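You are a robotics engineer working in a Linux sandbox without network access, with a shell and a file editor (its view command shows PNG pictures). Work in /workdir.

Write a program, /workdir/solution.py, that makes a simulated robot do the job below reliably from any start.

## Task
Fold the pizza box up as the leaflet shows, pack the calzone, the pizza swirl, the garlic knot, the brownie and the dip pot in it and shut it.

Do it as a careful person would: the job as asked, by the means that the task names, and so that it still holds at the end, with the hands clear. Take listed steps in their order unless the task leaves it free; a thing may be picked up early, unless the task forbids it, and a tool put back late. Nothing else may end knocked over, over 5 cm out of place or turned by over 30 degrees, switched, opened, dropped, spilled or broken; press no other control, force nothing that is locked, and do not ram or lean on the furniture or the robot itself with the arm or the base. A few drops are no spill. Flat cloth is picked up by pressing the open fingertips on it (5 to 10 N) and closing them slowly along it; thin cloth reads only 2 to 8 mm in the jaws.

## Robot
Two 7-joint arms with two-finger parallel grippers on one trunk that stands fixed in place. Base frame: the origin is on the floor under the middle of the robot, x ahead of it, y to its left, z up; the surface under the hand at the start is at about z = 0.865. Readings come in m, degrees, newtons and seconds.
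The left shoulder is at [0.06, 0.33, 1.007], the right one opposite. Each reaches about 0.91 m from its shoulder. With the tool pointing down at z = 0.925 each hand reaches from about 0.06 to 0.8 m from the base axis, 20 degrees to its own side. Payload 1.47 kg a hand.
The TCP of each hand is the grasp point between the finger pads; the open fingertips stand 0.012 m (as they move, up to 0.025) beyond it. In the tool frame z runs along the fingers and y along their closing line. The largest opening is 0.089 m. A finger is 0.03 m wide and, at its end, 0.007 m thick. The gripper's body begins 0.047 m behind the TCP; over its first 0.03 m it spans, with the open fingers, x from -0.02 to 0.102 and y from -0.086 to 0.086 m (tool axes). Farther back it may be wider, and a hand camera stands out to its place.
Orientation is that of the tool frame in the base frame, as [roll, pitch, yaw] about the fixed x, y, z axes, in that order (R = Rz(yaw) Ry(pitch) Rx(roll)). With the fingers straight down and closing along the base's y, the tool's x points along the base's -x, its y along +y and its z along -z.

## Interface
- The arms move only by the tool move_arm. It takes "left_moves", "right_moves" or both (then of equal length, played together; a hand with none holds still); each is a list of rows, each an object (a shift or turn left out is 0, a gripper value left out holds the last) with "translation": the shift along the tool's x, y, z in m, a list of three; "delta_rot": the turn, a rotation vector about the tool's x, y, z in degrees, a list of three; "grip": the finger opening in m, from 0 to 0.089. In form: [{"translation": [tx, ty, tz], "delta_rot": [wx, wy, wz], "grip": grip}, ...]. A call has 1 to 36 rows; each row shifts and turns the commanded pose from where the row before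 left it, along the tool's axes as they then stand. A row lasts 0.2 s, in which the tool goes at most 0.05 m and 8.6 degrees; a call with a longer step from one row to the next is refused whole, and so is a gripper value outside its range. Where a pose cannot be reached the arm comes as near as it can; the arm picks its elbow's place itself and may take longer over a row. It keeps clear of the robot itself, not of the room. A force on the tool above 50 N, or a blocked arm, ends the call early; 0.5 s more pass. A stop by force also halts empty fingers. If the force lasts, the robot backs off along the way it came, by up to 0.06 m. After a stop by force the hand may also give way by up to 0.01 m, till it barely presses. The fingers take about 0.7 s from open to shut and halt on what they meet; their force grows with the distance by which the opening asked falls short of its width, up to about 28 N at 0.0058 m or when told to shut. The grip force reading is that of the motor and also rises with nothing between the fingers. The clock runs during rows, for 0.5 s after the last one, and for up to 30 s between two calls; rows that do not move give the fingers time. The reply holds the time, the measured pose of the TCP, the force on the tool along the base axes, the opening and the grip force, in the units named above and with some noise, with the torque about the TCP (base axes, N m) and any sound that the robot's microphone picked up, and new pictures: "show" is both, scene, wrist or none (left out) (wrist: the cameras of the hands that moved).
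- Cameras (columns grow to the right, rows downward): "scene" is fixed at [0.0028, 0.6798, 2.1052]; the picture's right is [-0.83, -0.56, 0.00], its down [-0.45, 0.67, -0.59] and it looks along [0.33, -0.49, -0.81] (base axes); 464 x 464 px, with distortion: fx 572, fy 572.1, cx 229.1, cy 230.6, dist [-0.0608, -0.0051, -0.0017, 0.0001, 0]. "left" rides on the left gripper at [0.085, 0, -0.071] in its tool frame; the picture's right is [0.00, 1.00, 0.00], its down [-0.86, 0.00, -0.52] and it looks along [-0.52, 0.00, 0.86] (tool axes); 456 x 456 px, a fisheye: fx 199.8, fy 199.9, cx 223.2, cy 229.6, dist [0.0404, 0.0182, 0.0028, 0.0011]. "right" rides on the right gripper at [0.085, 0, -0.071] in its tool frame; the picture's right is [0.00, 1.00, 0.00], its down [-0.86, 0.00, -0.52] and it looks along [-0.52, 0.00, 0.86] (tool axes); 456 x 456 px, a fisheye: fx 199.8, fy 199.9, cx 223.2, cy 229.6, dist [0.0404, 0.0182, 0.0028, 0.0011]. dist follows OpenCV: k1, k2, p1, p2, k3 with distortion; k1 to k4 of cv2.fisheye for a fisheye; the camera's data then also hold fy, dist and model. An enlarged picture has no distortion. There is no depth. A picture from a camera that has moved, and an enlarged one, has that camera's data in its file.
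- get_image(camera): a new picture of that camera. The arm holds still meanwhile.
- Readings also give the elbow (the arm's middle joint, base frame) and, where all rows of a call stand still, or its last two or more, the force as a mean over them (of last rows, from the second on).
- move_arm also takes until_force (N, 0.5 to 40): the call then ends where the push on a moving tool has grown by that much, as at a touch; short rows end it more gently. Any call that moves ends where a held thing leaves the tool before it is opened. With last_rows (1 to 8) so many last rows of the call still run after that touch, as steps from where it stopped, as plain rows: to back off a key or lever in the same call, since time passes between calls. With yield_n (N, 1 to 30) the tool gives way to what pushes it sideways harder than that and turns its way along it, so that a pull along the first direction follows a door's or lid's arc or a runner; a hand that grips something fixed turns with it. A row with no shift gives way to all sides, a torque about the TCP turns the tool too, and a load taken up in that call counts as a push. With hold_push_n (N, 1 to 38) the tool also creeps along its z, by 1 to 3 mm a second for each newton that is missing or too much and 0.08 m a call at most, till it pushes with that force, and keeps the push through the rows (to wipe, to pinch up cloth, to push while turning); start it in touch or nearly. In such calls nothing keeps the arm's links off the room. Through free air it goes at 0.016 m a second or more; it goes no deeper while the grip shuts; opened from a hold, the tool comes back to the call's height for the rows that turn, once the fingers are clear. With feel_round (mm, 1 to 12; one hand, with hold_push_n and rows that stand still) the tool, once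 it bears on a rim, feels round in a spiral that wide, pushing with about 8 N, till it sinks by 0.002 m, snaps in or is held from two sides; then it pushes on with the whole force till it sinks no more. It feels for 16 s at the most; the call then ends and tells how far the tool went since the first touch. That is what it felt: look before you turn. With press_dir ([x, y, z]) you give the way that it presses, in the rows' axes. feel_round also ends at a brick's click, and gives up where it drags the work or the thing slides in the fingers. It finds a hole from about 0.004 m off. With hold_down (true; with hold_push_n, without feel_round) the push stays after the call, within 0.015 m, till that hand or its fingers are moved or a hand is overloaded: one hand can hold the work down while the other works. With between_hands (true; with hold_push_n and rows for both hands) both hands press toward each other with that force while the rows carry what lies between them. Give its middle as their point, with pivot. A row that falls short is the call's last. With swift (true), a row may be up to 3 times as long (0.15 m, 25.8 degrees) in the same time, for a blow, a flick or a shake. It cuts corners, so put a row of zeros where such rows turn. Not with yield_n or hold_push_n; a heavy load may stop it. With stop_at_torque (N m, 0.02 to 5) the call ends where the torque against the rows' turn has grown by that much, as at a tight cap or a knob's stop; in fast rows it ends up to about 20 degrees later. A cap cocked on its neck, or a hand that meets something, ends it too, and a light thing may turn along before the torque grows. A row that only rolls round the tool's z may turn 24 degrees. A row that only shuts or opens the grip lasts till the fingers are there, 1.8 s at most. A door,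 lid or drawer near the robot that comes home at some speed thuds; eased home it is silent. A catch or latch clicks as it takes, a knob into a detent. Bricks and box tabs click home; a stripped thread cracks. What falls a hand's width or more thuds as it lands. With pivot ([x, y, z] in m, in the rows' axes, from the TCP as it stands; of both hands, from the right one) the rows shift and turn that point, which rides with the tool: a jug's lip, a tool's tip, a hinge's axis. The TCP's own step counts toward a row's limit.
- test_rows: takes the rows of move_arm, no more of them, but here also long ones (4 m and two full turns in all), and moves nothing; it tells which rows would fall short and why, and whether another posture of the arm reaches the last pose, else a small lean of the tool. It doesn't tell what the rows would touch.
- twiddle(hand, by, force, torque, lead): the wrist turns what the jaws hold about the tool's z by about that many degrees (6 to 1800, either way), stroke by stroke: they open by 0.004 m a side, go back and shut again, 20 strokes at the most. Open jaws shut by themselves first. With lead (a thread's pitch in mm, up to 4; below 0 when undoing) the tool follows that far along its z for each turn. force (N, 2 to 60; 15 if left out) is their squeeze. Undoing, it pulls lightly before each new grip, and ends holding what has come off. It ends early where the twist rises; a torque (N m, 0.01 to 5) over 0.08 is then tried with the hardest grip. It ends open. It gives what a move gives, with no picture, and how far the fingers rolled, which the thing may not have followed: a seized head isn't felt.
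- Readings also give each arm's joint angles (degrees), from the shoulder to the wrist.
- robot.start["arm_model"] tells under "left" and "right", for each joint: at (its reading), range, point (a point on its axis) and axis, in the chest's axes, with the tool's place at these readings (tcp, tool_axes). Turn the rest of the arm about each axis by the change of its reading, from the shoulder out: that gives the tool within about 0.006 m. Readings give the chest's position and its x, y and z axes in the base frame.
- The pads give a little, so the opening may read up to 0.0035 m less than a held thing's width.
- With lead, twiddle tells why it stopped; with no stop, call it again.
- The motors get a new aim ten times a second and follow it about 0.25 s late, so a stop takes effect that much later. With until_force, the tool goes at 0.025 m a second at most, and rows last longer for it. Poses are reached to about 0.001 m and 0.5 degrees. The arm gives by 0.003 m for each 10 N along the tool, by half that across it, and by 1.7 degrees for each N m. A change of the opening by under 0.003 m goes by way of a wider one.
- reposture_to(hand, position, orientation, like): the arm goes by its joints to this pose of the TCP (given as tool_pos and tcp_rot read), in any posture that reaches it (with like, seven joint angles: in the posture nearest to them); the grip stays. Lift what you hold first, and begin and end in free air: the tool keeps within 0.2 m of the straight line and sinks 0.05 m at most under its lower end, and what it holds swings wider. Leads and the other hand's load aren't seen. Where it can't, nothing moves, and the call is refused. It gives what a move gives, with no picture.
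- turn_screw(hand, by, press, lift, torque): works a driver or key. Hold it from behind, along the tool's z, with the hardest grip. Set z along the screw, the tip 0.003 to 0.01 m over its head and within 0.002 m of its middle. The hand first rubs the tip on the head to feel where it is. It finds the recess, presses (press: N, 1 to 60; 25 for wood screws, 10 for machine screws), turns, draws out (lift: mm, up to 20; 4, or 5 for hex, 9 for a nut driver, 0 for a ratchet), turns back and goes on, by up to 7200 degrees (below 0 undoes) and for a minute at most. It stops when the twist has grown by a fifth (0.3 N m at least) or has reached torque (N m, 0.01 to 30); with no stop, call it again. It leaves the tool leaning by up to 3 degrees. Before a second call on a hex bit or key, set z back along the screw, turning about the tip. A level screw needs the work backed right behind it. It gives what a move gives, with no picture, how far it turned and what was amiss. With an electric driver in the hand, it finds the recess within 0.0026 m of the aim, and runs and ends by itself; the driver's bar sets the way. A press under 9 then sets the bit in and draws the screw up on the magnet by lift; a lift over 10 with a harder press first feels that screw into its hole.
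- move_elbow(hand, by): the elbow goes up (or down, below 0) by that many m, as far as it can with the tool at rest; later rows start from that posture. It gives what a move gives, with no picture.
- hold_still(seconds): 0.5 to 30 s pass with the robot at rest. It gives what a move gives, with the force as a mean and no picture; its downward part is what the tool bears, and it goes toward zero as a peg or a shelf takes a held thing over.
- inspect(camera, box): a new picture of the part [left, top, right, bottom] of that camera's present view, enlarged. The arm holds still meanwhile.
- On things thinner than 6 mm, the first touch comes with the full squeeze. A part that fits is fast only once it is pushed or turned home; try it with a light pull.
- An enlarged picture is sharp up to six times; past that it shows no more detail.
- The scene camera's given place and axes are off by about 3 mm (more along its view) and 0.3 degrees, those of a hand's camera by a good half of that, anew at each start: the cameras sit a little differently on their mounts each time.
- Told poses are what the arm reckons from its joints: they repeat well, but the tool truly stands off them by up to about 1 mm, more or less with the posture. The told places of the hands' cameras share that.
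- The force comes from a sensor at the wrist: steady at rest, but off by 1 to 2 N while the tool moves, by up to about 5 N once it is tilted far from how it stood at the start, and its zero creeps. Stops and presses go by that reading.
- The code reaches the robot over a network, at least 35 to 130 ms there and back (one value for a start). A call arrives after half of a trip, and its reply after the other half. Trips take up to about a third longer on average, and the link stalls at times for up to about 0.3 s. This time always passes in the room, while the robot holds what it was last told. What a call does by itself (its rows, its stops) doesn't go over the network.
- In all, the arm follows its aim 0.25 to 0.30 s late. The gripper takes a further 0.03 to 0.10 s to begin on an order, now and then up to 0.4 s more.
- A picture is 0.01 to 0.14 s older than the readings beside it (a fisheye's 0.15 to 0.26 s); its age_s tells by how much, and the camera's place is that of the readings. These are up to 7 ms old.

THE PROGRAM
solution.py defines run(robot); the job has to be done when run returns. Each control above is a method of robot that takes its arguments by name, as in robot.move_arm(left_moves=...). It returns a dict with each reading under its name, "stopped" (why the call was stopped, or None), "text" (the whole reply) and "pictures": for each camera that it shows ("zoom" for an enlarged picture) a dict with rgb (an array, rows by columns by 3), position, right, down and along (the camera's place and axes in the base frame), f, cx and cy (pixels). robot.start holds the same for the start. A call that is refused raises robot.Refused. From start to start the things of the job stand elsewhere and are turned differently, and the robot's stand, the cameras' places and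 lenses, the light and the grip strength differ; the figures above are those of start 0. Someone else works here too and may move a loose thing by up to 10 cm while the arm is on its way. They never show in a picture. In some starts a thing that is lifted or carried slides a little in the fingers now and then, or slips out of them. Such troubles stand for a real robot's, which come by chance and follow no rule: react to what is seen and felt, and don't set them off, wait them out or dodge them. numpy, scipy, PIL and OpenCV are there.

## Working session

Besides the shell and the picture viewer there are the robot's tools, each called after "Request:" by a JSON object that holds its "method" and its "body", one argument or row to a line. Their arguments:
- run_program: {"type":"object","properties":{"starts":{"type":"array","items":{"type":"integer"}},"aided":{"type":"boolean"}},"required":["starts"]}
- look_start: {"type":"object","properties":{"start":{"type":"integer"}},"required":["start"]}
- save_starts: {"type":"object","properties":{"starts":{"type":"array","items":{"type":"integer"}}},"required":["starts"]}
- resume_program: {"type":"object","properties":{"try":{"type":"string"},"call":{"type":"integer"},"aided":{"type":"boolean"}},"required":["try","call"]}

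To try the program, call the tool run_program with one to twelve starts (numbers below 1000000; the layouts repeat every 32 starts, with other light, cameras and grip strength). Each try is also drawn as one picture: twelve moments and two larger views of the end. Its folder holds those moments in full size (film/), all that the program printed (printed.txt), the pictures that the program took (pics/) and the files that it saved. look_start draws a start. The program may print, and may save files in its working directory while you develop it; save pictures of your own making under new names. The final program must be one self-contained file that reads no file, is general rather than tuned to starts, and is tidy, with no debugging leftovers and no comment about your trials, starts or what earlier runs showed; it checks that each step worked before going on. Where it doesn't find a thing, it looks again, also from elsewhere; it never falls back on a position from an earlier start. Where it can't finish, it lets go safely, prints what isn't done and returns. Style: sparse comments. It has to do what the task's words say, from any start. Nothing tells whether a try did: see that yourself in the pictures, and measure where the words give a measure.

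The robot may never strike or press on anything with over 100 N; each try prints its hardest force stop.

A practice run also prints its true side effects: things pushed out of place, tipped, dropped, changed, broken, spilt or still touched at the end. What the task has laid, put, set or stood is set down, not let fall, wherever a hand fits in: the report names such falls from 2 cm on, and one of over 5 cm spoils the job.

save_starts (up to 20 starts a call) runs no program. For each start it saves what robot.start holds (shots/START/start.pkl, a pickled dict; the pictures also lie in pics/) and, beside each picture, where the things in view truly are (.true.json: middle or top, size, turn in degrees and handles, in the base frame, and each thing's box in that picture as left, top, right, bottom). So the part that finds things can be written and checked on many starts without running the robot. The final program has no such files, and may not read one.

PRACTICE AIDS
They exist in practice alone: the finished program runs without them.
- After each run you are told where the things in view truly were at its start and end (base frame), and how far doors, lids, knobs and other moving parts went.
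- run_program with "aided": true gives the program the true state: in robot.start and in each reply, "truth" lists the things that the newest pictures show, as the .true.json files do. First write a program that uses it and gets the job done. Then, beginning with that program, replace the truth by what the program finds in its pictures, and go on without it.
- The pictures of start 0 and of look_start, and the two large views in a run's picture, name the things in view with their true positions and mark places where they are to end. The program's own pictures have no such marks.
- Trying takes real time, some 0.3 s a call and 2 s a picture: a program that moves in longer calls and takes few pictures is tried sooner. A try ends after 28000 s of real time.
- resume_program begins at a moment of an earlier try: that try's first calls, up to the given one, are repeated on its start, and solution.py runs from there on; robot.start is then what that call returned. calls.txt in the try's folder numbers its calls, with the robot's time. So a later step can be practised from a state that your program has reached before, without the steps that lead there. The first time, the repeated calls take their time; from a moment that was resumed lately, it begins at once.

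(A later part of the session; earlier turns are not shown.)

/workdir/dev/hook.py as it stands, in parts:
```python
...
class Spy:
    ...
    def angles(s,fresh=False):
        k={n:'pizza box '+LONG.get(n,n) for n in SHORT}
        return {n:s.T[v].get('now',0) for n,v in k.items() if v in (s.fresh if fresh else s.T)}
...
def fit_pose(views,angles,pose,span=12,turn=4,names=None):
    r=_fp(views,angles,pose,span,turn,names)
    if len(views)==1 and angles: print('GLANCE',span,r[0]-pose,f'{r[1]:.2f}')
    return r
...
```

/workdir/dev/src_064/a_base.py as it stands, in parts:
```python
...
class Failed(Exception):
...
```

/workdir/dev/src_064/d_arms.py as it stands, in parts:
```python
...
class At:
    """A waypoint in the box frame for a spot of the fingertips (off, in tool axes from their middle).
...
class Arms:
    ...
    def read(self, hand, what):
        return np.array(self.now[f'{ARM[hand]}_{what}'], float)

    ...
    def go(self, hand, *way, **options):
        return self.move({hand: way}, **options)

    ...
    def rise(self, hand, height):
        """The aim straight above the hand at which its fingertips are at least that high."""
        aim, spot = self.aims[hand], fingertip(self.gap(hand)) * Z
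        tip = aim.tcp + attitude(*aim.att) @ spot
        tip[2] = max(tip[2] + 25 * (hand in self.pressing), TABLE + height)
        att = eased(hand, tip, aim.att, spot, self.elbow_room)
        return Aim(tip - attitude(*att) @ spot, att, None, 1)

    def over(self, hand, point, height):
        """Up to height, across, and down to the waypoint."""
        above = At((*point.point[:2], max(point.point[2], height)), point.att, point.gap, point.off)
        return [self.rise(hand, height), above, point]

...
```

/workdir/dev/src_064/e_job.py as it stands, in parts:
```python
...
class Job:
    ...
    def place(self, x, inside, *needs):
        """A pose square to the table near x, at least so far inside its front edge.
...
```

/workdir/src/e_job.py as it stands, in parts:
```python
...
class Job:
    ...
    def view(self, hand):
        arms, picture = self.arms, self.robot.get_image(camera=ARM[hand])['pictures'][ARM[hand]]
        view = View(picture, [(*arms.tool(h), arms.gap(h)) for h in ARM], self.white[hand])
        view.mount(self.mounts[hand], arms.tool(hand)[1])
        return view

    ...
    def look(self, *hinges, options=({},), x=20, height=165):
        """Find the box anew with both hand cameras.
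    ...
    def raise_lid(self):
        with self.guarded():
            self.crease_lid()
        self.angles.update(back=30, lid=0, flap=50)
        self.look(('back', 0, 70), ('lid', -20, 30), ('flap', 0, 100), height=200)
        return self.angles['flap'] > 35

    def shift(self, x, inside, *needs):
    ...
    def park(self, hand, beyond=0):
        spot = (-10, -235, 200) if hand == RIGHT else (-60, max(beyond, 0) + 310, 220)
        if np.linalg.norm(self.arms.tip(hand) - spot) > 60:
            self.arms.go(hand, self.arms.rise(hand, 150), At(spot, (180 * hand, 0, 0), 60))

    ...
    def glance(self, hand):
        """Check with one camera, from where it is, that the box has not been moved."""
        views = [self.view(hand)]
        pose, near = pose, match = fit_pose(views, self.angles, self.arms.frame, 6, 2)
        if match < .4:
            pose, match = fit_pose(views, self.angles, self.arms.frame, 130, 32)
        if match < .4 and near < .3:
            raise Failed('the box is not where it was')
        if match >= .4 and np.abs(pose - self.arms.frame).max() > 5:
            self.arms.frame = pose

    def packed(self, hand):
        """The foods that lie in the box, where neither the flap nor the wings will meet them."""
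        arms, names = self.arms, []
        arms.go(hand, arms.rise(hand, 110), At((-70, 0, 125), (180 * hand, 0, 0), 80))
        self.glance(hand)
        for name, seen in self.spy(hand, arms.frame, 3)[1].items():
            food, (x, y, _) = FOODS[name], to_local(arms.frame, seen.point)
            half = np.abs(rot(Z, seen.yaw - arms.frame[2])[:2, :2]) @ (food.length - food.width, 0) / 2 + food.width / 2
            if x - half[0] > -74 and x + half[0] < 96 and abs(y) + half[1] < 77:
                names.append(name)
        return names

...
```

```bash
cd /workdir && python3 - <<'E'
p='src/e_job.py'; s=open(p).read()
def rep(a,b):
    global s
    assert s.count(a)==1,(s.count(a),a)
    s=s.replace(a,b)
rep('''        """Check with one camera, from where it is, that the box has not been moved."""
        views = [self.view(hand)]
        pose, near = pose, match = fit_pose(views, self.angles, self.arms.frame, 6, 2)
        if match < .4:
            pose, match = fit_pose(views, self.angles, self.arms.frame, 130, 32)
        if match < .4 and near < .3:
            raise Failed('the box is not where it was')
        if match >= .4 and np.abs(pose - self.arms.frame).max() > 5:
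            self.arms.frame = pose
''','''        """How far one camera, from where it is, sees the box off its place. A large shift is taken over."""
        views = [self.view(hand)]
        pose, match = fit_pose(views, self.angles, self.arms.frame, 6, 2)
        if match < .4:
            farther = fit_pose(views, self.angles, self.arms.frame, 130, 32)
            if farther[1] >= .4:
                pose, match = farther
        if match < .3:
            raise Failed('the box is not where it was')
        shift = np.abs(pose - self.arms.frame).max()
        if match >= .4 and shift > 8:
            self.arms.frame = pose
        return shift
''')
rep('''        arms, names = self.arms, []
        arms.go(hand, arms.rise(hand, 110), At((-70, 0, 125), (180 * hand, 0, 0), 80))
        self.glance(hand)
''','''        arms, names, above = self.arms, [], At((-70, 0, 125), (180 * hand, 0, 0), 80)
        arms.go(hand, arms.rise(hand, 110), above)
        if self.glance(hand) > 5:
            self.look_at_open_box()
            self.park(-hand)
            arms.go(hand, above)
''')
rep('''        self.look(('back', 0, 70), ('lid', -20, 30), ('flap', 0, 100), height=200)
        return self.angles['flap'] > 35
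''','''        self.look_at_open_box()
        return self.angles['flap'] > 35

    def look_at_open_box(self):
        self.look(('back', 0, 70), ('lid', -20, 30), ('flap', 0, 100), height=200)
''')
open(p,'w').write(s)
E
./mk 'devrun(robot)'
```

```text
(no output)
```

Request:
{"method": "run_program", "body": {
  "starts": [112,113,114,115,116,117,118,119,120,121,122,123],
  "aided": true
}}

```text
start 112: the program ran to its end; ended at 570 s after 262 calls; force stops 0; side effects: none; picture: runs/067_start112/film.png
truly, at the start (base frame, m): pizza box middle [0.509, -0.239, 0.866], turned -114.0 degrees; calzone middle [0.442, 0.139, 0.888], turned -8.0 degrees; pizza box inside top [0.511, -0.24, 0.868], turned -114.0 degrees; pizza swirl middle [0.45, -0.02, 0.886], turned -98.0 degrees; garlic knot middle [0.37, -0.001, 0.888], turned -98.0 degrees; brownie middle [0.387, 0.076, 0.887], turned -98.0 degrees; dip pot middle [0.467, 0.058, 0.888], turned -98.0 degrees; pizza box inner wall middle [0.354, -0.17, 0.866], turned to 0.0 degrees (shut 90.0, open 0.0); pizza box wall top middle [0.379, -0.181, 0.866], turned to -0.0 degrees (shut 90.0, open 0.0); pizza box front wall middle [0.404, -0.192, 0.866], turned to -0.0 degrees (shut 90.0, open 0.0); serving board middle [0.426, 0.067, 0.871], turned -102.0 degrees; pizza box right front ear middle [0.357, -0.292, 0.866], turned to -0.0 degrees (shut 90.0, open 0.0); pizza box left front ear middle [0.447, -0.09, 0.866], turned to -0.0 degrees (shut 90.0, open 0.0); pizza box right side middle [0.464, -0.34, 0.866], turned to 0.0 degrees (shut 90.0, open 0.0); pizza box left side middle [0.555, -0.138, 0.866], turned to 0.0 degrees (shut 90.0, open 0.0); slice of bread middle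 [0.645, 0.14, 0.893], turned -80.0 degrees
truly, at the end (base frame, m): pizza box right lid wing middle [0.435, -0.261, 0.893], turned to 95.5 degrees (shut 90.0, open 0.0); pizza box left lid wing middle [0.438, -0.099, 0.893], turned to 92.7 degrees (shut 90.0, open 0.0); pizza box right side middle [0.431, -0.267, 0.891], turned to 90.7 degrees (shut 90.0, open 0.0); pizza box left side middle [0.434, -0.094, 0.891], turned to 89.9 degrees (shut 90.0, open 0.0); pizza box lid middle [0.439, -0.181, 0.912], turned to 94.3 degrees (shut 90.0, open 0.0); pizza box wall top middle [0.344, -0.179, 0.915], turned to 83.8 degrees (shut 90.0, open 0.0); pizza box back wall middle [0.525, -0.182, 0.891], turned to 87.5 degrees (shut 90.0, open 0.0); pizza box lid flap middle [0.352, -0.179, 0.89], turned to 85.4 degrees (shut 90.0, open 0.0); pizza box inner wall middle [0.347, -0.179, 0.892], turned to 95.3 degrees (shut 90.0, open 0.0); pizza box front wall middle [0.34, -0.179, 0.891], turned to 89.4 degrees (shut 90.0, open 0.0); serving board middle [0.426, 0.067, 0.871], turned -102.0 degrees; slice of bread middle [0.645, 0.14, 0.893], turned -80.0 degrees; wooden board middle [0.735, 0.12, 0.876], turned -2.0 degrees; bread roll middle [0.795, 0.11, 0.91]
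truly, parts that move: pizza box inner wall turns from 90 (shut) to 0 (open) degrees: 0 at the start, 0 to 110.2 on the way, 95.3 at the end; pizza box wall top turns from 90 (shut) to 0 (open) degrees: -0 at the start, -0 to 92.5 on the way, 83.8 at the end; pizza box front wall turns from 90 (shut) to 0 (open) degrees: -0 at the start, -0 to 90.5 on the way, 89.4 at the end; pizza box right front ear turns from 90 (shut) to 0 (open) degrees: -0 at the start, -71 to 158.2 on the way, 89.6 at the end; pizza box left front ear turns from 90 (shut) to 0 (open) degrees: -0 at the start, -62.1 to 153.9 on the way, 89.6 at the end; pizza box right side turns from 90 (shut) to 0 (open) degrees: 0 at the start, 0 to 158.4 on the way, 90.7 at the end; pizza box left side turns from 90 (shut) to 0 (open) degrees: 0 at the start, 0 to 155.9 on the way, 89.9 at the end; pizza box left back ear turns from 90 (shut) to 0 (open) degrees: 0 at the start, -62 to 152.7 on the way, 89.4 at the end

start 113: the program ran to its end; ended at 618 s after 270 calls; force stops 0; side effects: none; picture: runs/067_start113/film.png
truly, at the start (base frame, m): pizza box middle [0.473, -0.182, 0.866], turned -78.0 degrees; calzone middle [0.496, 0.226, 0.888], turned -5.0 degrees; pizza box inside top [0.475, -0.182, 0.868], turned -78.0 degrees; pizza swirl middle [0.515, 0.068, 0.886], turned -95.0 degrees; garlic knot middle [0.434, 0.082, 0.888], turned -95.0 degrees; brownie middle [0.445, 0.159, 0.887], turned -95.0 degrees; dip pot middle [0.527, 0.147, 0.888], turned -95.0 degrees; serving board middle [0.485, 0.153, 0.871], turned -99.0 degrees; pizza box front wall middle [0.36, -0.207, 0.866], turned to -0.0 degrees (shut 90.0, open 0.0); pizza box wall top middle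 [0.333, -0.213, 0.866], turned to -0.0 degrees (shut 90.0, open 0.0); pizza box left front ear middle [0.335, -0.099, 0.866], turned to -0.0 degrees (shut 90.0, open 0.0); pizza box inner wall middle [0.307, -0.218, 0.866], turned to -0.0 degrees (shut 90.0, open 0.0); pizza box left side middle [0.45, -0.074, 0.866], turned to 0.0 degrees (shut 90.0, open 0.0); pizza box right front ear middle [0.382, -0.315, 0.866], turned to -0.0 degrees (shut 90.0, open 0.0); pizza box right side middle [0.497, -0.29, 0.866], turned to 0.0 degrees (shut 90.0, open 0.0); pizza box back wall middle [0.586, -0.157, 0.866], turned to -0.0 degrees (shut 90.0, open 0.0)
truly, at the end (base frame, m): pizza box right lid wing middle [0.442, -0.237, 0.892], turned to 95.4 degrees (shut 90.0, open 0.0); pizza box right side middle [0.438, -0.243, 0.891], turned to 90.6 degrees (shut 90.0, open 0.0); pizza box left side middle [0.439, -0.07, 0.891], turned to 91.3 degrees (shut 90.0, open 0.0); pizza box lid middle [0.446, -0.156, 0.911], turned to 94.7 degrees (shut 90.0, open 0.0); pizza box wall top middle [0.35, -0.155, 0.915], turned to 84.8 degrees (shut 90.0, open 0.0); pizza box back wall middle [0.531, -0.157, 0.891], turned to 87.5 degrees (shut 90.0, open 0.0); pizza box inner wall middle [0.354, -0.156, 0.891], turned to 94.3 degrees (shut 90.0, open 0.0); pizza box lid flap middle [0.358, -0.156, 0.888], turned to 85.1 degrees (shut 90.0, open 0.0); pizza box front wall middle [0.347, -0.155, 0.891], turned to 89.4 degrees (shut 90.0, open 0.0); serving board middle [0.485, 0.153, 0.871], turned -99.0 degrees; slice of bread middle [0.695, 0.24, 0.893], turned -80.0 degrees
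truly, parts that move: pizza box front wall turns from 90 (shut) to 0 (open) degrees: -0 at the start, -0 to 90.4 on the way, 89.4 at the end; pizza box wall top turns from 90 (shut) to 0 (open) degrees: -0 at the start, -0 to 92.5 on the way, 84.8 at the end; pizza box left front ear turns from 90 (shut) to 0 (open) degrees: -0 at the start, -68 to 159.2 on the way, 89.6 at the end; pizza box inner wall turns from 90 (shut) to 0 (open) degrees: -0 at the start, -0 to 105.7 on the way, 94.3 at the end; pizza box left side turns from 90 (shut) to 0 (open) degrees: 0 at the start, 0 to 157.6 on the way, 91.3 at the end; pizza box right front ear turns from 90 (shut) to 0 (open) degrees: -0 at the start, -70.3 to 156.6 on the way, 89.6 at the end; pizza box right side turns from 90 (shut) to 0 (open) degrees: 0 at the start, 0 to 158.2 on the way, 90.6 at the end; pizza box back wall turns from 90 (shut) to 0 (open) degrees: -0 at the start, -0.2 to 90.5 on the way, 87.5 at the end

start 114: the program ran to its end; ended at 622 s after 271 calls; force stops 0; side effects: none; picture: runs/067_start114/film.png
truly, at the start (base frame, m): pizza box middle [0.428, -0.23, 0.866], turned -85.0 degrees; calzone middle [0.391, 0.132, 0.888], turned -153.0 degrees; pizza box inside top [0.43, -0.23, 0.868], turned -85.0 degrees; pizza swirl middle [0.293, 0.257, 0.886], turned 117.0 degrees; garlic knot middle [0.369, 0.287, 0.888], turned 117.0 degrees; brownie middle [0.4, 0.216, 0.887], turned 117.0 degrees; dip pot middle [0.324, 0.184, 0.888], turned 117.0 degrees; pizza box left side middle [0.418, -0.12, 0.866], turned to 0.0 degrees (shut 90.0, open 0.0); serving board middle [0.363, 0.2, 0.871], turned 113.0 degrees; pizza box left front ear middle [0.301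, -0.131, 0.866], turned to -0.0 degrees (shut 90.0, open 0.0); pizza box front wall middle [0.313, -0.241, 0.866], turned to -0.0 degrees (shut 90.0, open 0.0); pizza box left back ear middle [0.533, -0.11, 0.866], turned to 0.0 degrees (shut 90.0, open 0.0); pizza box wall top middle [0.285, -0.243, 0.866], turned to -0.0 degrees (shut 90.0, open 0.0); pizza box inner wall middle [0.258, -0.245, 0.866], turned to -0.0 degrees (shut 90.0, open 0.0); pizza box back wall middle [0.543, -0.22, 0.866], turned to -0.0 degrees (shut 90.0, open 0.0); pizza box right side middle [0.438, -0.341, 0.866], turned to 0.0 degrees (shut 90.0, open 0.0)
truly, at the end (base frame, m): pizza box right lid wing middle [0.433, -0.262, 0.893], turned to 96.0 degrees (shut 90.0, open 0.0); pizza box right side middle [0.429, -0.268, 0.891], turned to 90.3 degrees (shut 90.0, open 0.0); pizza box left side middle [0.428, -0.096, 0.891], turned to 91.4 degrees (shut 90.0, open 0.0); pizza box lid middle [0.436, -0.182, 0.911], turned to 94.4 degrees (shut 90.0, open 0.0); pizza box wall top middle [0.34, -0.182, 0.915], turned to 83.5 degrees (shut 90.0, open 0.0); pizza box back wall middle [0.521, -0.182, 0.891], turned to 87.5 degrees (shut 90.0, open 0.0); pizza box inner wall middle [0.344, -0.182, 0.892], turned to 95.6 degrees (shut 90.0, open 0.0); pizza box lid flap middle [0.349, -0.182, 0.889], turned to 85.3 degrees (shut 90.0, open 0.0); pizza box front wall middle [0.337, -0.182, 0.891], turned to 89.4 degrees (shut 90.0, open 0.0); serving board middle [0.363, 0.2, 0.871], turned 113.0 degrees; slice of bread middle [0.595, 0.19, 0.893], turned -80.0 degrees; wooden board middle [0.685, 0.17, 0.876], turned -2.0 degrees; bread roll middle [0.745, 0.16, 0.91]
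truly, parts that move: pizza box left side turns from 90 (shut) to 0 (open) degrees: 0 at the start, 0 to 157.6 on the way, 91.4 at the end; pizza box left front ear turns from 90 (shut) to 0 (open) degrees: -0 at the start, -68.1 to 158.8 on the way, 89.6 at the end; pizza box front wall turns from 90 (shut) to 0 (open) degrees: -0 at the start, -0 to 90.3 on the way, 89.4 at the end; pizza box left back ear turns from 90 (shut) to 0 (open) degrees: 0 at the start, -68.1 to 155.1 on the way, 89.5 at the end; pizza box wall top turns from 90 (shut) to 0 (open) degrees: -0 at the start, -0 to 92.2 on the way, 83.5 at the end; pizza box inner wall turns from 90 (shut) to 0 (open) degrees: -0 at the start, -0 to 109.1 on the way, 95.6 at the end; pizza box back wall turns from 90 (shut) to 0 (open) degrees: -0 at the start, -0.3 to 90.5 on the way, 87.5 at the end; pizza box right side turns from 90 (shut) to 0 (open) degrees: 0 at the start, 0 to 158.2 on the way, 90.3 at the end

start 115: the program ran to its end; ended at 595 s after 267 calls; force stops 0; side effects: none; picture: runs/067_start115/film.png
truly, at the start (base frame, m): pizza box middle [0.476, -0.103, 0.866], turned -96.0 degrees; calzone middle [0.463, 0.236, 0.888], turned 2.0 degrees; pizza box inside top [0.478, -0.103, 0.868], turned -96.0 degrees; pizza swirl middle [0.498, 0.081, 0.886], turned -88.0 degrees; garlic knot middle [0.416, 0.086, 0.888], turned -88.0 degrees; brownie middle [0.419, 0.164, 0.887], turned -88.0 degrees; dip pot middle [0.501, 0.161, 0.888], turned -88.0 degrees; pizza box front wall middle [0.361, -0.09, 0.866], turned to -0.0 degrees (shut 90.0, open 0.0); pizza box wall top middle [0.334, -0.087, 0.866], turned to -0.0 degrees (shut 90.0, open 0.0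); pizza box inner wall middle [0.307, -0.084, 0.866], turned to -0.0 degrees (shut 90.0, open 0.0); pizza box left front ear middle [0.371, 0.02, 0.866], turned to -0.0 degrees (shut 90.0, open 0.0); pizza box right front ear middle [0.347, -0.2, 0.866], turned to -0.0 degrees (shut 90.0, open 0.0); pizza box left side middle [0.488, 0.007, 0.866], turned to 0.0 degrees (shut 90.0, open 0.0); pizza box right side middle [0.464, -0.213, 0.866], turned to 0.0 degrees (shut 90.0, open 0.0); pizza box back wall middle [0.591, -0.115, 0.866], turned to -0.0 degrees (shut 90.0, open 0.0); serving board middle [0.459, 0.163, 0.871], turned -92.0 degrees
truly, at the end (base frame, m): pizza box left lid wing middle [0.446, -0.069, 0.894], turned to 93.8 degrees (shut 90.0, open 0.0); pizza box right lid wing middle [0.445, -0.23, 0.894], turned to 95.3 degrees (shut 90.0, open 0.0); pizza box left side middle [0.442, -0.063, 0.891], turned to 89.9 degrees (shut 90.0, open 0.0); pizza box right side middle [0.44, -0.236, 0.891], turned to 90.0 degrees (shut 90.0, open 0.0); pizza box lid middle [0.448, -0.15, 0.913], turned to 93.7 degrees (shut 90.0, open 0.0); pizza box wall top middle [0.353, -0.149, 0.915], turned to 83.2 degrees (shut 90.0, open 0.0); pizza box back wall middle [0.534, -0.151, 0.891], turned to 87.5 degrees (shut 90.0, open 0.0); pizza box lid flap middle [0.361, -0.149, 0.891], turned to 86.0 degrees (shut 90.0, open 0.0); pizza box inner wall middle [0.357, -0.149, 0.892], turned to 95.8 degrees (shut 90.0, open 0.0); pizza box front wall middle [0.349, -0.149, 0.891], turned to 89.4 degrees (shut 90.0, open 0.0); serving board middle [0.459, 0.163, 0.871], turned -92.0 degrees; slice of bread middle [0.695, 0.24, 0.893], turned -80.0 degrees
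truly, parts that move: pizza box front wall turns from 90 (shut) to 0 (open) degrees: -0 at the start, -0 to 90.5 on the way, 89.4 at the end; pizza box wall top turns from 90 (shut) to 0 (open) degrees: -0 at the start, -0 to 92.6 on the way, 83.2 at the end; pizza box inner wall turns from 90 (shut) to 0 (open) degrees: -0 at the start, -0 to 110 on the way, 95.8 at the end; pizza box left front ear turns from 90 (shut) to 0 (open) degrees: -0 at the start, -68.3 to 154.8 on the way, 89.6 at the end; pizza box right front ear turns from 90 (shut) to 0 (open) degrees: -0 at the start, -70.5 to 153.8 on the way, 89.6 at the end; pizza box left side turns from 90 (shut) to 0 (open) degrees: 0 at the start, 0 to 157.6 on the way, 89.9 at the end; pizza box right side turns from 90 (shut) to 0 (open) degrees: 0 at the start, 0 to 158.3 on the way, 90 at the end; pizza box back wall turns from 90 (shut) to 0 (open) degrees: -0 at the start, -0.2 to 90.5 on the way, 87.5 at the end

start 116: the program ran to its end; ended at 621 s after 294 calls; force stops 0; side effects: none; picture: runs/067_start116/film.png
truly, at the start (base frame, m): pizza box middle [0.366, -0.21, 0.866], turned -99.0 degrees; calzone middle [0.386, -0.01, 0.888], turned -178.0 degrees; pizza box inside top [0.368, -0.21, 0.868], turned -99.0 degrees; pizza swirl middle [0.349, 0.144, 0.886], turned 92.0 degrees; garlic knot middle [0.43, 0.14, 0.888], turned 92.0 degrees; brownie middle [0.428, 0.062, 0.887], turned 92.0 degrees; dip pot middle [0.346, 0.064, 0.888], turned 92.0 degrees; pizza box left side middle [0.383, -0.101, 0.866], turned to 0.0 degrees (shut 90.0, open 0.0); pizza box left front ear middle [0.267, -0.083, 0.866], turned to -0.0 degrees (shut 90.0, open 0.0);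 pizza box left back ear middle [0.497, -0.118, 0.866], turned to 0.0 degrees (shut 90.0, open 0.0); pizza box front wall middle [0.252, -0.193, 0.866], turned to -0.0 degrees (shut 90.0, open 0.0); serving board middle [0.388, 0.063, 0.871], turned 88.0 degrees; pizza box back wall middle [0.481, -0.228, 0.866], turned to -0.0 degrees (shut 90.0, open 0.0); pizza box wall top middle [0.225, -0.188, 0.866], turned to -0.0 degrees (shut 90.0, open 0.0); pizza box inner wall middle [0.198, -0.184, 0.866], turned to -0.0 degrees (shut 90.0, open 0.0); pizza box right side middle [0.35, -0.32, 0.866], turned to 0.0 degrees (shut 90.0, open 0.0)
truly, at the end (base frame, m): pizza box inside top [0.433, -0.179, 0.868], turned -91.0 degrees; pizza box right lid wing middle [0.434, -0.26, 0.893], turned to 94.8 degrees (shut 90.0, open 0.0); pizza box left lid wing middle [0.438, -0.098, 0.893], turned to 92.4 degrees (shut 90.0, open 0.0); pizza box right side middle [0.429, -0.266, 0.891], turned to 90.0 degrees (shut 90.0, open 0.0); pizza box left side middle [0.433, -0.093, 0.891], turned to 90.1 degrees (shut 90.0, open 0.0); pizza box lid middle [0.438, -0.179, 0.912], turned to 94.1 degrees (shut 90.0, open 0.0); pizza box back wall middle [0.524, -0.181, 0.891], turned to 87.5 degrees (shut 90.0, open 0.0); pizza box wall top middle [0.343, -0.177, 0.915], turned to 82.3 degrees (shut 90.0, open 0.0); pizza box lid flap middle [0.351, -0.177, 0.89], turned to 85.6 degrees (shut 90.0, open 0.0); pizza box inner wall middle [0.347, -0.177, 0.892], turned to 96.7 degrees (shut 90.0, open 0.0); pizza box front wall middle [0.34, -0.177, 0.891], turned to 89.5 degrees (shut 90.0, open 0.0); serving board middle [0.388, 0.063, 0.871], turned 88.0 degrees; slice of bread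 middle [0.595, 0.09, 0.893], turned -80.0 degrees; wooden board middle [0.685, 0.07, 0.876], turned -2.0 degrees; bread roll middle [0.745, 0.06, 0.91]; toaster browning dial middle [0.642, 0.27, 0.903], turned to 100.0 degrees (shut 0.0, open 250.0)
truly, parts that move: pizza box left side turns from 90 (shut) to 0 (open) degrees: 0 at the start, 0 to 157.5 on the way, 90.1 at the end; pizza box left front ear turns from 90 (shut) to 0 (open) degrees: -0 at the start, -67.6 to 157.1 on the way, 89.6 at the end; pizza box left back ear turns from 90 (shut) to 0 (open) degrees: 0 at the start, -67.5 to 155.4 on the way, 89.4 at the end; pizza box front wall turns from 90 (shut) to 0 (open) degrees: -0 at the start, -0 to 90.5 on the way, 89.5 at the end; pizza box back wall turns from 90 (shut) to 0 (open) degrees: -0 at the start, -0.2 to 90.5 on the way, 87.5 at the end; pizza box wall top turns from 90 (shut) to 0 (open) degrees: -0 at the start, -0 to 92 on the way, 82.3 at the end; pizza box inner wall turns from 90 (shut) to 0 (open) degrees: -0 at the start, -0 to 110.1 on the way, 96.7 at the end; pizza box right side turns from 90 (shut) to 0 (open) degrees: 0 at the start, 0 to 158 on the way, 90 at the end

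start 117: the program ran to its end; ended at 598 s after 269 calls; force stops 0; side effects: none; picture: runs/067_start117/film.png
truly, at the start (base frame, m): pizza box middle [0.558, -0.221, 0.866], turned -96.0 degrees; calzone middle [0.492, 0.276, 0.888], turned -5.0 degrees; pizza box inside top [0.559, -0.221, 0.868], turned -96.0 degrees; pizza swirl middle [0.508, 0.117, 0.886], turned -95.0 degrees; garlic knot middle [0.427, 0.132, 0.888], turned -95.0 degrees; brownie middle [0.44, 0.209, 0.887], turned -95.0 degrees; dip pot middle [0.521, 0.196, 0.888], turned -95.0 degrees; pizza box inner wall middle [0.388, -0.204, 0.866], turned to 0.0 degrees (shut 90.0, open 0.0); pizza box left front ear middle [0.451, -0.1, 0.866], turned to -0.0 degrees (shut 90.0, open 0.0); pizza box wall top middle [0.415, -0.207, 0.866], turned to -0.0 degrees (shut 90.0, open 0.0); pizza box front wall middle [0.442, -0.21, 0.866], turned to -0.0 degrees (shut 90.0, open 0.0); pizza box left side middle [0.568, -0.111, 0.866], turned to 0.0 degrees (shut 90.0, open 0.0); pizza box right front ear middle [0.43, -0.32, 0.866], turned to -0.0 degrees (shut 90.0, open 0.0); serving board middle [0.479, 0.203, 0.871], turned -99.0 degrees; pizza box right side middle [0.547, -0.331, 0.866], turned to 0.0 degrees (shut 90.0, open 0.0); pizza box left back ear middle [0.683, -0.122, 0.866], turned to 0.0 degrees (shut 90.0, open 0.0)
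truly, at the end (base frame, m): pizza box right lid wing middle [0.442, -0.259, 0.893], turned to 96.3 degrees (shut 90.0, open 0.0); pizza box left lid wing middle [0.444, -0.098, 0.893], turned to 92.6 degrees (shut 90.0, open 0.0); pizza box right side middle [0.437, -0.266, 0.891], turned to 89.9 degrees (shut 90.0, open 0.0); pizza box left side middle [0.44, -0.093, 0.891], turned to 90.4 degrees (shut 90.0, open 0.0); pizza box lid middle [0.445, -0.179, 0.912], turned to 94.3 degrees (shut 90.0, open 0.0); pizza box wall top middle [0.35, -0.178, 0.915], turned to 84.1 degrees (shut 90.0, open 0.0); pizza box back wall middle [0.531, -0.18, 0.891], turned to 87.5 degrees (shut 90.0, open 0.0); pizza box inner wall middle [0.354, -0.178, 0.892], turned to 95.0 degrees (shut 90.0, open 0.0); pizza box front wall middle [0.347, -0.178, 0.891], turned to 89.4 degrees (shut 90.0, open 0.0); slice of bread middle [0.695, 0.09, 0.893], turned -80.0 degrees; serving board middle [0.479, 0.203, 0.871], turned -99.0 degrees; wooden board middle [0.785, 0.07, 0.876], turned -2.0 degrees; bread roll middle [0.845, 0.06, 0.91]
truly, parts that move: pizza box inner wall turns from 90 (shut) to 0 (open) degrees: 0 at the start, 0 to 109.4 on the way, 95 at the end; pizza box left front ear turns from 90 (shut) to 0 (open) degrees: -0 at the start, -63.3 to 157.9 on the way, 89.6 at the end; pizza box wall top turns from 90 (shut) to 0 (open) degrees: -0 at the start, -0 to 92.8 on the way, 84.1 at the end; pizza box front wall turns from 90 (shut) to 0 (open) degrees: -0 at the start, -0 to 90.5 on the way, 89.4 at the end; pizza box left side turns from 90 (shut) to 0 (open) degrees: 0 at the start, 0 to 156.2 on the way, 90.4 at the end; pizza box right front ear turns from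 90 (shut) to 0 (open) degrees: -0 at the start, -68.8 to 155 on the way, 89.6 at the end; pizza box right side turns from 90 (shut) to 0 (open) degrees: 0 at the start, 0 to 157.8 on the way, 89.9 at the end; pizza box left back ear turns from 90 (shut) to 0 (open) degrees: 0 at the start, -63.3 to 154.4 on the way, 89.4 at the end

start 118: the program ran to its end; ended at 653 s after 281 calls; force stops 0; side effects: none; picture: runs/067_start118/film.png
truly, at the start (base frame, m): pizza box middle [0.443, -0.174, 0.866], turned -84.0 degrees; calzone middle [0.365, 0.169, 0.888], turned 4.0 degrees; pizza box inside top [0.445, -0.174, 0.868], turned -84.0 degrees; pizza swirl middle [0.406, 0.015, 0.886], turned -86.0 degrees; garlic knot middle [0.324, 0.018, 0.888], turned -86.0 degrees; brownie middle [0.324, 0.096, 0.887], turned -86.0 degrees; dip pot middle [0.406, 0.095, 0.888], turned -86.0 degrees; serving board middle [0.364, 0.096, 0.871], turned -90.0 degrees; pizza box front wall middle [0.328, -0.185, 0.866], turned to -0.0 degrees (shut 90.0, open 0.0); pizza box wall top middle [0.301, -0.188, 0.866], turned to -0.0 degrees (shut 90.0, open 0.0); pizza box inner wall middle [0.274, -0.191, 0.866], turned to 0.0 degrees (shut 90.0, open 0.0); pizza box left front ear middle [0.315, -0.076, 0.866], turned to -0.0 degrees (shut 90.0, open 0.0); pizza box left side middle [0.432, -0.064, 0.866], turned to 0.0 degrees (shut 90.0, open 0.0); pizza box right front ear middle [0.337, -0.296, 0.866], turned to -0.0 degrees (shut 90.0, open 0.0); pizza box right side middle [0.454, -0.284, 0.866], turned to 0.0 degrees (shut 90.0, open 0.0); slice of bread middle [0.595, 0.19, 0.893], turned -80.0 degrees
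truly, at the end (base frame, m): pizza box right lid wing middle [0.433, -0.261, 0.894], turned to 94.7 degrees (shut 90.0, open 0.0); pizza box left lid wing middle [0.437, -0.1, 0.894], turned to 94.2 degrees (shut 90.0, open 0.0); pizza box right side middle [0.429, -0.267, 0.891], turned to 89.9 degrees (shut 90.0, open 0.0); pizza box left side middle [0.433, -0.094, 0.891], turned to 90.6 degrees (shut 90.0, open 0.0); pizza box lid middle [0.438, -0.18, 0.913], turned to 93.5 degrees (shut 90.0, open 0.0); pizza box back wall middle [0.524, -0.182, 0.891], turned to 87.4 degrees (shut 90.0, open 0.0); pizza box wall top middle [0.343, -0.178, 0.915], turned to 86.4 degrees (shut 90.0, open 0.0); pizza box lid flap middle [0.351, -0.178, 0.892], turned to 86.2 degrees (shut 90.0, open 0.0); pizza box inner wall middle [0.346, -0.178, 0.891], turned to 92.7 degrees (shut 90.0, open 0.0); pizza box front wall middle [0.339, -0.178, 0.891], turned to 89.4 degrees (shut 90.0, open 0.0); serving board middle [0.364, 0.096, 0.871], turned -90.0 degrees; slice of bread middle [0.595, 0.19, 0.893], turned -80.0 degrees; wooden board middle [0.685, 0.17, 0.876], turned -2.0 degrees; bread roll middle [0.745, 0.16, 0.91]
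truly, parts that move: pizza box front wall turns from 90 (shut) to 0 (open) degrees: -0 at the start, -0 to 90.5 on the way, 89.4 at the end; pizza box wall top turns from 90 (shut) to 0 (open) degrees: -0 at the start, -0 to 90.9 on the way, 86.4 at the end; pizza box inner wall turns from 90 (shut) to 0 (open) degrees: 0 at the start, 0 to 109.6 on the way, 92.7 at the end; pizza box left front ear turns from 90 (shut) to 0 (open) degrees: -0 at the start, -68.4 to 157.5 on the way, 89.6 at the end; pizza box left side turns from 90 (shut) to 0 (open) degrees: 0 at the start, 0 to 157.6 on the way, 90.6 at the end; pizza box right front ear turns from 90 (shut) to 0 (open) degrees: -0 at the start, -69.7 to 154.6 on the way, 89.6 at the end; pizza box right side turns from 90 (shut) to 0 (open) degrees: 0 at the start, 0 to 158.1 on the way, 89.9 at the end; pizza box left back ear turns from 90 (shut) to 0 (open) degrees: 0 at the start, -68.3 to 154 on the way, 89.5 at the end

start 119: the program ran to its end; ended at 644 s after 301 calls; force stops 0; side effects: none; picture: runs/067_start119/film.png
truly, at the start (base frame, m): pizza box middle [0.561, -0.266, 0.866], turned -105.0 degrees; calzone middle [0.495, 0.188, 0.888], turned 22.0 degrees; pizza box inside top [0.562, -0.266, 0.868], turned -105.0 degrees; pizza swirl middle [0.583, 0.055, 0.886], turned -68.0 degrees; garlic knot middle [0.505, 0.031, 0.888], turned -68.0 degrees; brownie middle [0.48, 0.105, 0.887], turned -68.0 degrees; dip pot middle [0.558, 0.131, 0.888], turned -68.0 degrees; pizza box inner wall middle [0.396, -0.222, 0.866], turned to -0.0 degrees (shut 90.0, open 0.0); pizza box wall top middle [0.422, -0.229, 0.866], turned to -0.0 degrees (shut 90.0, open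 0.0); pizza box front wall middle [0.449, -0.236, 0.866], turned to -0.0 degrees (shut 90.0, open 0.0); pizza box left front ear middle [0.475, -0.129, 0.866], turned to -0.0 degrees (shut 90.0, open 0.0); pizza box right front ear middle [0.419, -0.342, 0.866], turned to -0.0 degrees (shut 90.0, open 0.0); serving board middle [0.518, 0.118, 0.871], turned -72.0 degrees; pizza box left side middle [0.589, -0.159, 0.866], turned to 0.0 degrees (shut 90.0, open 0.0); pizza box right side middle [0.532, -0.373, 0.866], turned to 0.0 degrees (shut 90.0, open 0.0); pizza box back wall middle [0.673, -0.295, 0.866], turned to -0.0 degrees (shut 90.0, open 0.0)
truly, at the end (base frame, m): pizza box left lid wing middle [0.496, -0.14, 0.895], turned to 94.9 degrees (shut 90.0, open 0.0); pizza box right lid wing middle [0.492, -0.301, 0.895], turned to 94.5 degrees (shut 90.0, open 0.0); pizza box left side middle [0.492, -0.134, 0.891], turned to 89.9 degrees (shut 90.0, open 0.0); pizza box right side middle [0.487, -0.307, 0.891], turned to 90.7 degrees (shut 90.0, open 0.0); pizza box lid middle [0.497, -0.221, 0.914], turned to 92.9 degrees (shut 90.0, open 0.0); pizza box wall top middle [0.401, -0.218, 0.915], turned to 82.0 degrees (shut 90.0, open 0.0); pizza box back wall middle [0.582, -0.223, 0.891], turned to 87.4 degrees (shut 90.0, open 0.0); pizza box lid flap middle [0.41, -0.218, 0.894], turned to 86.7 degrees (shut 90.0, open 0.0); pizza box inner wall middle [0.405, -0.218, 0.892], turned to 97.1 degrees (shut 90.0, open 0.0); pizza box front wall middle [0.398, -0.218, 0.891], turned to 89.5 degrees (shut 90.0, open 0.0); serving board middle [0.518, 0.118, 0.871], turned -72.0 degrees; slice of bread middle [0.745, 0.04, 0.893], turned -80.0 degrees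; wooden board middle [0.835, 0.02, 0.876], turned -2.0 degrees; bread roll middle [0.895, 0.01, 0.91]
truly, parts that move: pizza box inner wall turns from 90 (shut) to 0 (open) degrees: -0 at the start, -0 to 109.3 on the way, 97.1 at the end; pizza box wall top turns from 90 (shut) to 0 (open) degrees: -0 at the start, -0 to 92.7 on the way, 82 at the end; pizza box front wall turns from 90 (shut) to 0 (open) degrees: -0 at the start, -0 to 90.5 on the way, 89.5 at the end; pizza box left front ear turns from 90 (shut) to 0 (open) degrees: -0 at the start, -63.5 to 156.1 on the way, 89.6 at the end; pizza box right front ear turns from 90 (shut) to 0 (open) degrees: -0 at the start, -68.5 to 157.9 on the way, 89.6 at the end; pizza box left side turns from 90 (shut) to 0 (open) degrees: 0 at the start, 0 to 156.3 on the way, 89.9 at the end; pizza box right side turns from 90 (shut) to 0 (open) degrees: 0 at the start, 0 to 157.7 on the way, 90.7 at the end; pizza box back wall turns from 90 (shut) to 0 (open) degrees: -0 at the start, -0.9 to 90.5 on the way, 87.4 at the end

start 120: the program ran to its end; ended at 585 s after 263 calls; force stops 0; side effects: none; picture: runs/067_start120/film.png
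truly, at the start (base frame, m): pizza box middle [0.509, -0.15, 0.866], turned -67.0 degrees; calzone middle [0.445, 0.269, 0.888], turned -1.0 degrees; pizza box inside top [0.51, -0.149, 0.868], turned -67.0 degrees; pizza swirl middle [0.473, 0.112, 0.886], turned -91.0 degrees; garlic knot middle [0.391, 0.121, 0.888], turned -91.0 degrees; brownie middle [0.398, 0.199, 0.887], turned -91.0 degrees; dip pot middle [0.48, 0.192, 0.888], turned -91.0 degrees; pizza box left front ear middle [0.358, -0.093, 0.866], turned to -0.0 degrees (shut 90.0, open 0.0); pizza box front wall middle [0.402, -0.194, 0.866], turned to -0.0 degrees (shut 90.0, open 0.0); pizza box wall top middle [0.377, -0.205, 0.866], turned to -0.0 degrees (shut 90.0, open 0.0); pizza box inner wall middle [0.352, -0.215, 0.866], turned to 0.0 degrees (shut 90.0, open 0.0); pizza box left side middle [0.466, -0.048, 0.866], turned to 0.0 degrees (shut 90.0, open 0.0); serving board middle [0.438, 0.195, 0.871], turned -95.0 degrees; pizza box right front ear middle [0.443, -0.297, 0.866], turned to -0.0 degrees (shut 90.0, open 0.0); pizza box right side middle [0.551, -0.252, 0.866], turned to 0.0 degrees (shut 90.0, open 0.0); pizza box left back ear middle [0.573, -0.004, 0.866], turned to 0.0 degrees (shut 90.0, open 0.0)
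truly, at the end (base frame, m): pizza box right lid wing middle [0.436, -0.228, 0.893], turned to 94.7 degrees (shut 90.0, open 0.0); pizza box left lid wing middle [0.44, -0.067, 0.893], turned to 94.6 degrees (shut 90.0, open 0.0); pizza box left side middle [0.435, -0.062, 0.891], turned to 91.5 degrees (shut 90.0, open 0.0); pizza box right side middle [0.432, -0.233, 0.891], turned to 91.4 degrees (shut 90.0, open 0.0); pizza box lid middle [0.441, -0.148, 0.912], turned to 94.2 degrees (shut 90.0, open 0.0); pizza box wall top middle [0.345, -0.146, 0.915], turned to 86.0 degrees (shut 90.0, open 0.0); pizza box back wall middle [0.526, -0.149, 0.891], turned to 87.5 degrees (shut 90.0, open 0.0); pizza box inner wall middle [0.349, -0.146, 0.891], turned to 93.2 degrees (shut 90.0, open 0.0); pizza box front wall middle [0.342, -0.145, 0.891], turned to 89.4 degrees (shut 90.0, open 0.0); serving board middle [0.438, 0.195, 0.871], turned -95.0 degrees; slice of bread middle [0.645, 0.24, 0.893], turned -80.0 degrees; wooden board middle [0.735, 0.22, 0.876], turned -2.0 degrees
truly, parts that move: pizza box left front ear turns from 90 (shut) to 0 (open) degrees: -0 at the start, -68.4 to 158.8 on the way, 89.6 at the end; pizza box front wall turns from 90 (shut) to 0 (open) degrees: -0 at the start, -0 to 90.5 on the way, 89.4 at the end; pizza box wall top turns from 90 (shut) to 0 (open) degrees: -0 at the start, -0 to 92.3 on the way, 86 at the end; pizza box inner wall turns from 90 (shut) to 0 (open) degrees: 0 at the start, 0 to 108.8 on the way, 93.2 at the end; pizza box left side turns from 90 (shut) to 0 (open) degrees: 0 at the start, 0 to 157.7 on the way, 91.5 at the end; pizza box right front ear turns from 90 (shut) to 0 (open) degrees: -0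 at the start, -69.3 to 157.5 on the way, 89.6 at the end; pizza box right side turns from 90 (shut) to 0 (open) degrees: 0 at the start, 0 to 158 on the way, 91.4 at the end; pizza box left back ear turns from 90 (shut) to 0 (open) degrees: 0 at the start, -68.4 to 153.6 on the way, 89.5 at the end

start 121: the program ran to its end; ended at 594 s after 263 calls; force stops 0; side effects: none; picture: runs/067_start121/film.png
truly, at the start (base frame, m): pizza box middle [0.523, -0.114, 0.866], turned -73.0 degrees; calzone middle [0.413, 0.231, 0.888], turned 3.0 degrees; pizza box inside top [0.524, -0.113, 0.868], turned -73.0 degrees; pizza swirl middle [0.451, 0.076, 0.886], turned -87.0 degrees; garlic knot middle [0.369, 0.08, 0.888], turned -87.0 degrees; brownie middle [0.371, 0.158, 0.887], turned -87.0 degrees; dip pot middle [0.453, 0.156, 0.888], turned -87.0 degrees; serving board middle [0.411, 0.157, 0.871], turned -91.0 degrees; pizza box wall top middle [0.386, -0.156, 0.866], turned to -0.0 degrees (shut 90.0, open 0.0); pizza box front wall middle [0.412, -0.148, 0.866], turned to -0.0 degrees (shut 90.0, open 0.0); pizza box inner wall middle [0.36, -0.163, 0.866], turned to 0.0 degrees (shut 90.0, open 0.0); pizza box left front ear middle [0.378, -0.042, 0.866], turned to -0.0 degrees (shut 90.0, open 0.0); pizza box right front ear middle [0.442, -0.254, 0.866], turned to -0.0 degrees (shut 90.0, open 0.0); pizza box left side middle [0.49, -0.008, 0.866], turned to 0.0 degrees (shut 90.0, open 0.0); pizza box right side middle [0.555, -0.22, 0.866], turned to 0.0 degrees (shut 90.0, open 0.0); slice of bread middle [0.645, 0.24, 0.893], turned -80.0 degrees
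truly, at the end (base frame, m): pizza box right lid wing middle [0.438, -0.229, 0.893], turned to 93.9 degrees (shut 90.0, open 0.0); pizza box left lid wing middle [0.442, -0.067, 0.893], turned to 93.8 degrees (shut 90.0, open 0.0); pizza box right side middle [0.433, -0.234, 0.891], turned to 90.5 degrees (shut 90.0, open 0.0); pizza box left side middle [0.438, -0.062, 0.891], turned to 90.1 degrees (shut 90.0, open 0.0); pizza box lid middle [0.443, -0.148, 0.911], turned to 94.6 degrees (shut 90.0, open 0.0); pizza box wall top middle [0.347, -0.145, 0.915], turned to 84.1 degrees (shut 90.0, open 0.0); pizza box back wall middle [0.528, -0.151, 0.891], turned to 87.5 degrees (shut 90.0, open 0.0); pizza box inner wall middle [0.351, -0.145, 0.892], turned to 95.0 degrees (shut 90.0, open 0.0); pizza box lid flap middle [0.355, -0.146, 0.889], turned to 85.2 degrees (shut 90.0, open 0.0); pizza box front wall middle [0.344, -0.145, 0.891], turned to 89.4 degrees (shut 90.0, open 0.0); serving board middle [0.411, 0.157, 0.871], turned -91.0 degrees; slice of bread middle [0.645, 0.24, 0.893], turned -80.0 degrees; wooden board middle [0.735, 0.22, 0.876], turned -2.0 degrees
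truly, parts that move: pizza box wall top turns from 90 (shut) to 0 (open) degrees: -0 at the start, -0 to 92.1 on the way, 84.1 at the end; pizza box front wall turns from 90 (shut) to 0 (open) degrees: -0 at the start, -0 to 90.5 on the way, 89.4 at the end; pizza box inner wall turns from 90 (shut) to 0 (open) degrees: 0 at the start, 0 to 103.1 on the way, 95 at the end; pizza box left front ear turns from 90 (shut) to 0 (open) degrees: -0 at the start, -68.2 to 155.4 on the way, 89.6 at the end; pizza box right front ear turns from 90 (shut) to 0 (open) degrees: -0 at the start, -69.1 to 156.3 on the way, 89.6 at the end; pizza box left side turns from 90 (shut) to 0 (open) degrees: 0 at the start, 0 to 157.6 on the way, 90.1 at the end; pizza box right side turns from 90 (shut) to 0 (open) degrees: 0 at the start, 0 to 157.9 on the way, 90.5 at the end; pizza box right back ear turns from 90 (shut) to 0 (open) degrees: 0 at the start, -69.1 to 154.9 on the way, 89.5 at the end

start 122: the program ran to its end; ended at 627 s after 277 calls; force stops 0; side effects: none; picture: runs/067_start122/film.png
truly, at the start (base frame, m): pizza box middle [0.467, -0.222, 0.866], turned -98.0 degrees; calzone middle [0.355, 0.198, 0.888], turned 17.0 degrees; pizza box inside top [0.468, -0.222, 0.868], turned -98.0 degrees; pizza swirl middle [0.431, 0.058, 0.886], turned -73.0 degrees; garlic knot middle [0.351, 0.041, 0.888], turned -73.0 degrees; brownie middle [0.333, 0.117, 0.887], turned -73.0 degrees; dip pot middle [0.413, 0.136, 0.888], turned -73.0 degrees; serving board middle [0.372, 0.126, 0.871], turned -77.0 degrees; pizza box front wall middle [0.352, -0.206, 0.866], turned to -0.0 degrees (shut 90.0, open 0.0); pizza box wall top middle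 [0.325, -0.202, 0.866], turned to -0.0 degrees (shut 90.0, open 0.0); pizza box left front ear middle [0.366, -0.096, 0.866], turned to -0.0 degrees (shut 90.0, open 0.0); pizza box inner wall middle [0.298, -0.198, 0.866], turned to 0.0 degrees (shut 90.0, open 0.0); pizza box left side middle [0.482, -0.113, 0.866], turned to 0.0 degrees (shut 90.0, open 0.0); pizza box right front ear middle [0.335, -0.315, 0.866], turned to -0.0 degrees (shut 90.0, open 0.0); slice of bread middle [0.595, 0.14, 0.893], turned -80.0 degrees; pizza box right side middle [0.451, -0.332, 0.866], turned to 0.0 degrees (shut 90.0, open 0.0)
truly, at the end (base frame, m): pizza box left lid wing middle [0.436, -0.1, 0.895], turned to 93.7 degrees (shut 90.0, open 0.0); pizza box right lid wing middle [0.433, -0.262, 0.895], turned to 93.6 degrees (shut 90.0, open 0.0); pizza box left side middle [0.432, -0.094, 0.891], turned to 90.4 degrees (shut 90.0, open 0.0); pizza box right side middle [0.429, -0.267, 0.891], turned to 90.6 degrees (shut 90.0, open 0.0); pizza box lid middle [0.438, -0.181, 0.913], turned to 93.2 degrees (shut 90.0, open 0.0); pizza box wall top middle [0.342, -0.179, 0.915], turned to 86.1 degrees (shut 90.0, open 0.0); pizza box back wall middle [0.523, -0.182, 0.891], turned to 87.4 degrees (shut 90.0, open 0.0); pizza box lid flap middle [0.35, -0.179, 0.893], turned to 86.4 degrees (shut 90.0, open 0.0); pizza box inner wall middle [0.346, -0.179, 0.891], turned to 93.0 degrees (shut 90.0, open 0.0); pizza box front wall middle [0.339, -0.179, 0.891], turned to 89.4 degrees (shut 90.0, open 0.0); serving board middle [0.372, 0.126, 0.871], turned -77.0 degrees; slice of bread middle [0.595, 0.14, 0.893], turned -80.0 degrees; wooden board middle [0.685, 0.12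, 0.876], turned -2.0 degrees; bread roll middle [0.745, 0.11, 0.91]
truly, parts that move: pizza box front wall turns from 90 (shut) to 0 (open) degrees: -0 at the start, -0 to 90.5 on the way, 89.4 at the end; pizza box wall top turns from 90 (shut) to 0 (open) degrees: -0 at the start, -0 to 93 on the way, 86.1 at the end; pizza box left front ear turns from 90 (shut) to 0 (open) degrees: -0 at the start, -69.6 to 157.1 on the way, 89.6 at the end; pizza box inner wall turns from 90 (shut) to 0 (open) degrees: 0 at the start, 0 to 110.2 on the way, 93 at the end; pizza box left side turns from 90 (shut) to 0 (open) degrees: 0 at the start, 0 to 158 on the way, 90.4 at the end; pizza box right front ear turns from 90 (shut) to 0 (open) degrees: -0 at the start, -68.9 to 157.1 on the way, 89.6 at the end; pizza box right side turns from 90 (shut) to 0 (open) degrees: 0 at the start, 0 to 157.8 on the way, 90.6 at the end; pizza box left back ear turns from 90 (shut) to 0 (open) degrees: 0 at the start, -69.5 to 154.8 on the way, 89.4 at the end

start 123: the program ran to its end; ended at 610 s after 269 calls; force stops 0; side effects: none; picture: runs/067_start123/film.png
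truly, at the start (base frame, m): pizza box middle [0.48, -0.286, 0.866], turned -67.0 degrees; calzone middle [0.481, -0.045, 0.888], turned -180.0 degrees; pizza box inside top [0.481, -0.285, 0.868], turned -67.0 degrees; pizza swirl middle [0.45, 0.112, 0.886], turned 90.0 degrees; garlic knot middle [0.531, 0.104, 0.888], turned 90.0 degrees; brownie middle [0.526, 0.026, 0.887], turned 90.0 degrees; dip pot middle [0.445, 0.032, 0.888], turned 90.0 degrees; pizza box left front ear middle [0.328, -0.231, 0.866], turned to -0.0 degrees (shut 90.0, open 0.0); pizza box left side middle [0.436, -0.184, 0.866], turned to 0.0 degrees (shut 90.0, open 0.0); pizza box front wall middle [0.373, -0.332, 0.866], turned to -0.0 degrees (shut 90.0, open 0.0); pizza box wall top middle [0.348, -0.343, 0.866], turned to -0.0 degrees (shut 90.0, open 0.0); pizza box inner wall middle [0.323, -0.353, 0.866], turned to -0.0 degrees (shut 90.0, open 0.0); serving board middle [0.486, 0.029, 0.871], turned 86.0 degrees; pizza box left back ear middle [0.541, -0.139, 0.866], turned to 0.0 degrees (shut 90.0, open 0.0); pizza box right front ear middle [0.416, -0.434, 0.866], turned to -0.0 degrees (shut 90.0, open 0.0); pizza box back wall middle [0.586, -0.24, 0.866], turned to -0.0 degrees (shut 90.0, open 0.0)
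truly, at the end (base frame, m): pizza box right lid wing middle [0.432, -0.3, 0.892], turned to 95.5 degrees (shut 90.0, open 0.0); pizza box right side middle [0.428, -0.306, 0.891], turned to 90.3 degrees (shut 90.0, open 0.0); pizza box left side middle [0.435, -0.134, 0.891], turned to 91.4 degrees (shut 90.0, open 0.0); pizza box lid middle [0.438, -0.22, 0.911], turned to 94.6 degrees (shut 90.0, open 0.0); pizza box wall top middle [0.343, -0.216, 0.915], turned to 83.3 degrees (shut 90.0, open 0.0); pizza box back wall middle [0.524, -0.224, 0.891], turned to 87.5 degrees (shut 90.0, open 0.0); pizza box inner wall middle [0.347, -0.216, 0.892], turned to 95.8 degrees (shut 90.0, open 0.0); pizza box front wall middle [0.34, -0.216, 0.891], turned to 89.4 degrees (shut 90.0, open 0.0); serving board middle [0.486, 0.029, 0.871], turned 86.0 degrees; slice of bread middle [0.695, 0.09, 0.893], turned -80.0 degrees; wooden board middle [0.785, 0.07, 0.876], turned -2.0 degrees
truly, parts that move: pizza box left front ear turns from 90 (shut) to 0 (open) degrees: -0 at the start, -66.8 to 158.8 on the way, 89.6 at the end; pizza box left side turns from 90 (shut) to 0 (open) degrees: 0 at the start, 0 to 157.3 on the way, 91.4 at the end; pizza box front wall turns from 90 (shut) to 0 (open) degrees: -0 at the start, -0 to 90.4 on the way, 89.4 at the end; pizza box wall top turns from 90 (shut) to 0 (open) degrees: -0 at the start, -0 to 86.2 on the way, 83.3 at the end; pizza box inner wall turns from 90 (shut) to 0 (open) degrees: -0 at the start, -0 to 109.3 on the way, 95.8 at the end; pizza box left back ear turns from 90 (shut) to 0 (open) degrees: 0 at the start, -66.8 to 156.4 on the way, 89.5 at the end; pizza box right front ear turns from 90 (shut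) to 0 (open) degrees: -0 at the start, -68.4 to 156.2 on the way, 89.6 at the end; pizza box back wall turns from 90 (shut) to 0 (open) degrees: -0 at the start, -0.2 to 90.5 on the way, 87.5 at the end
```

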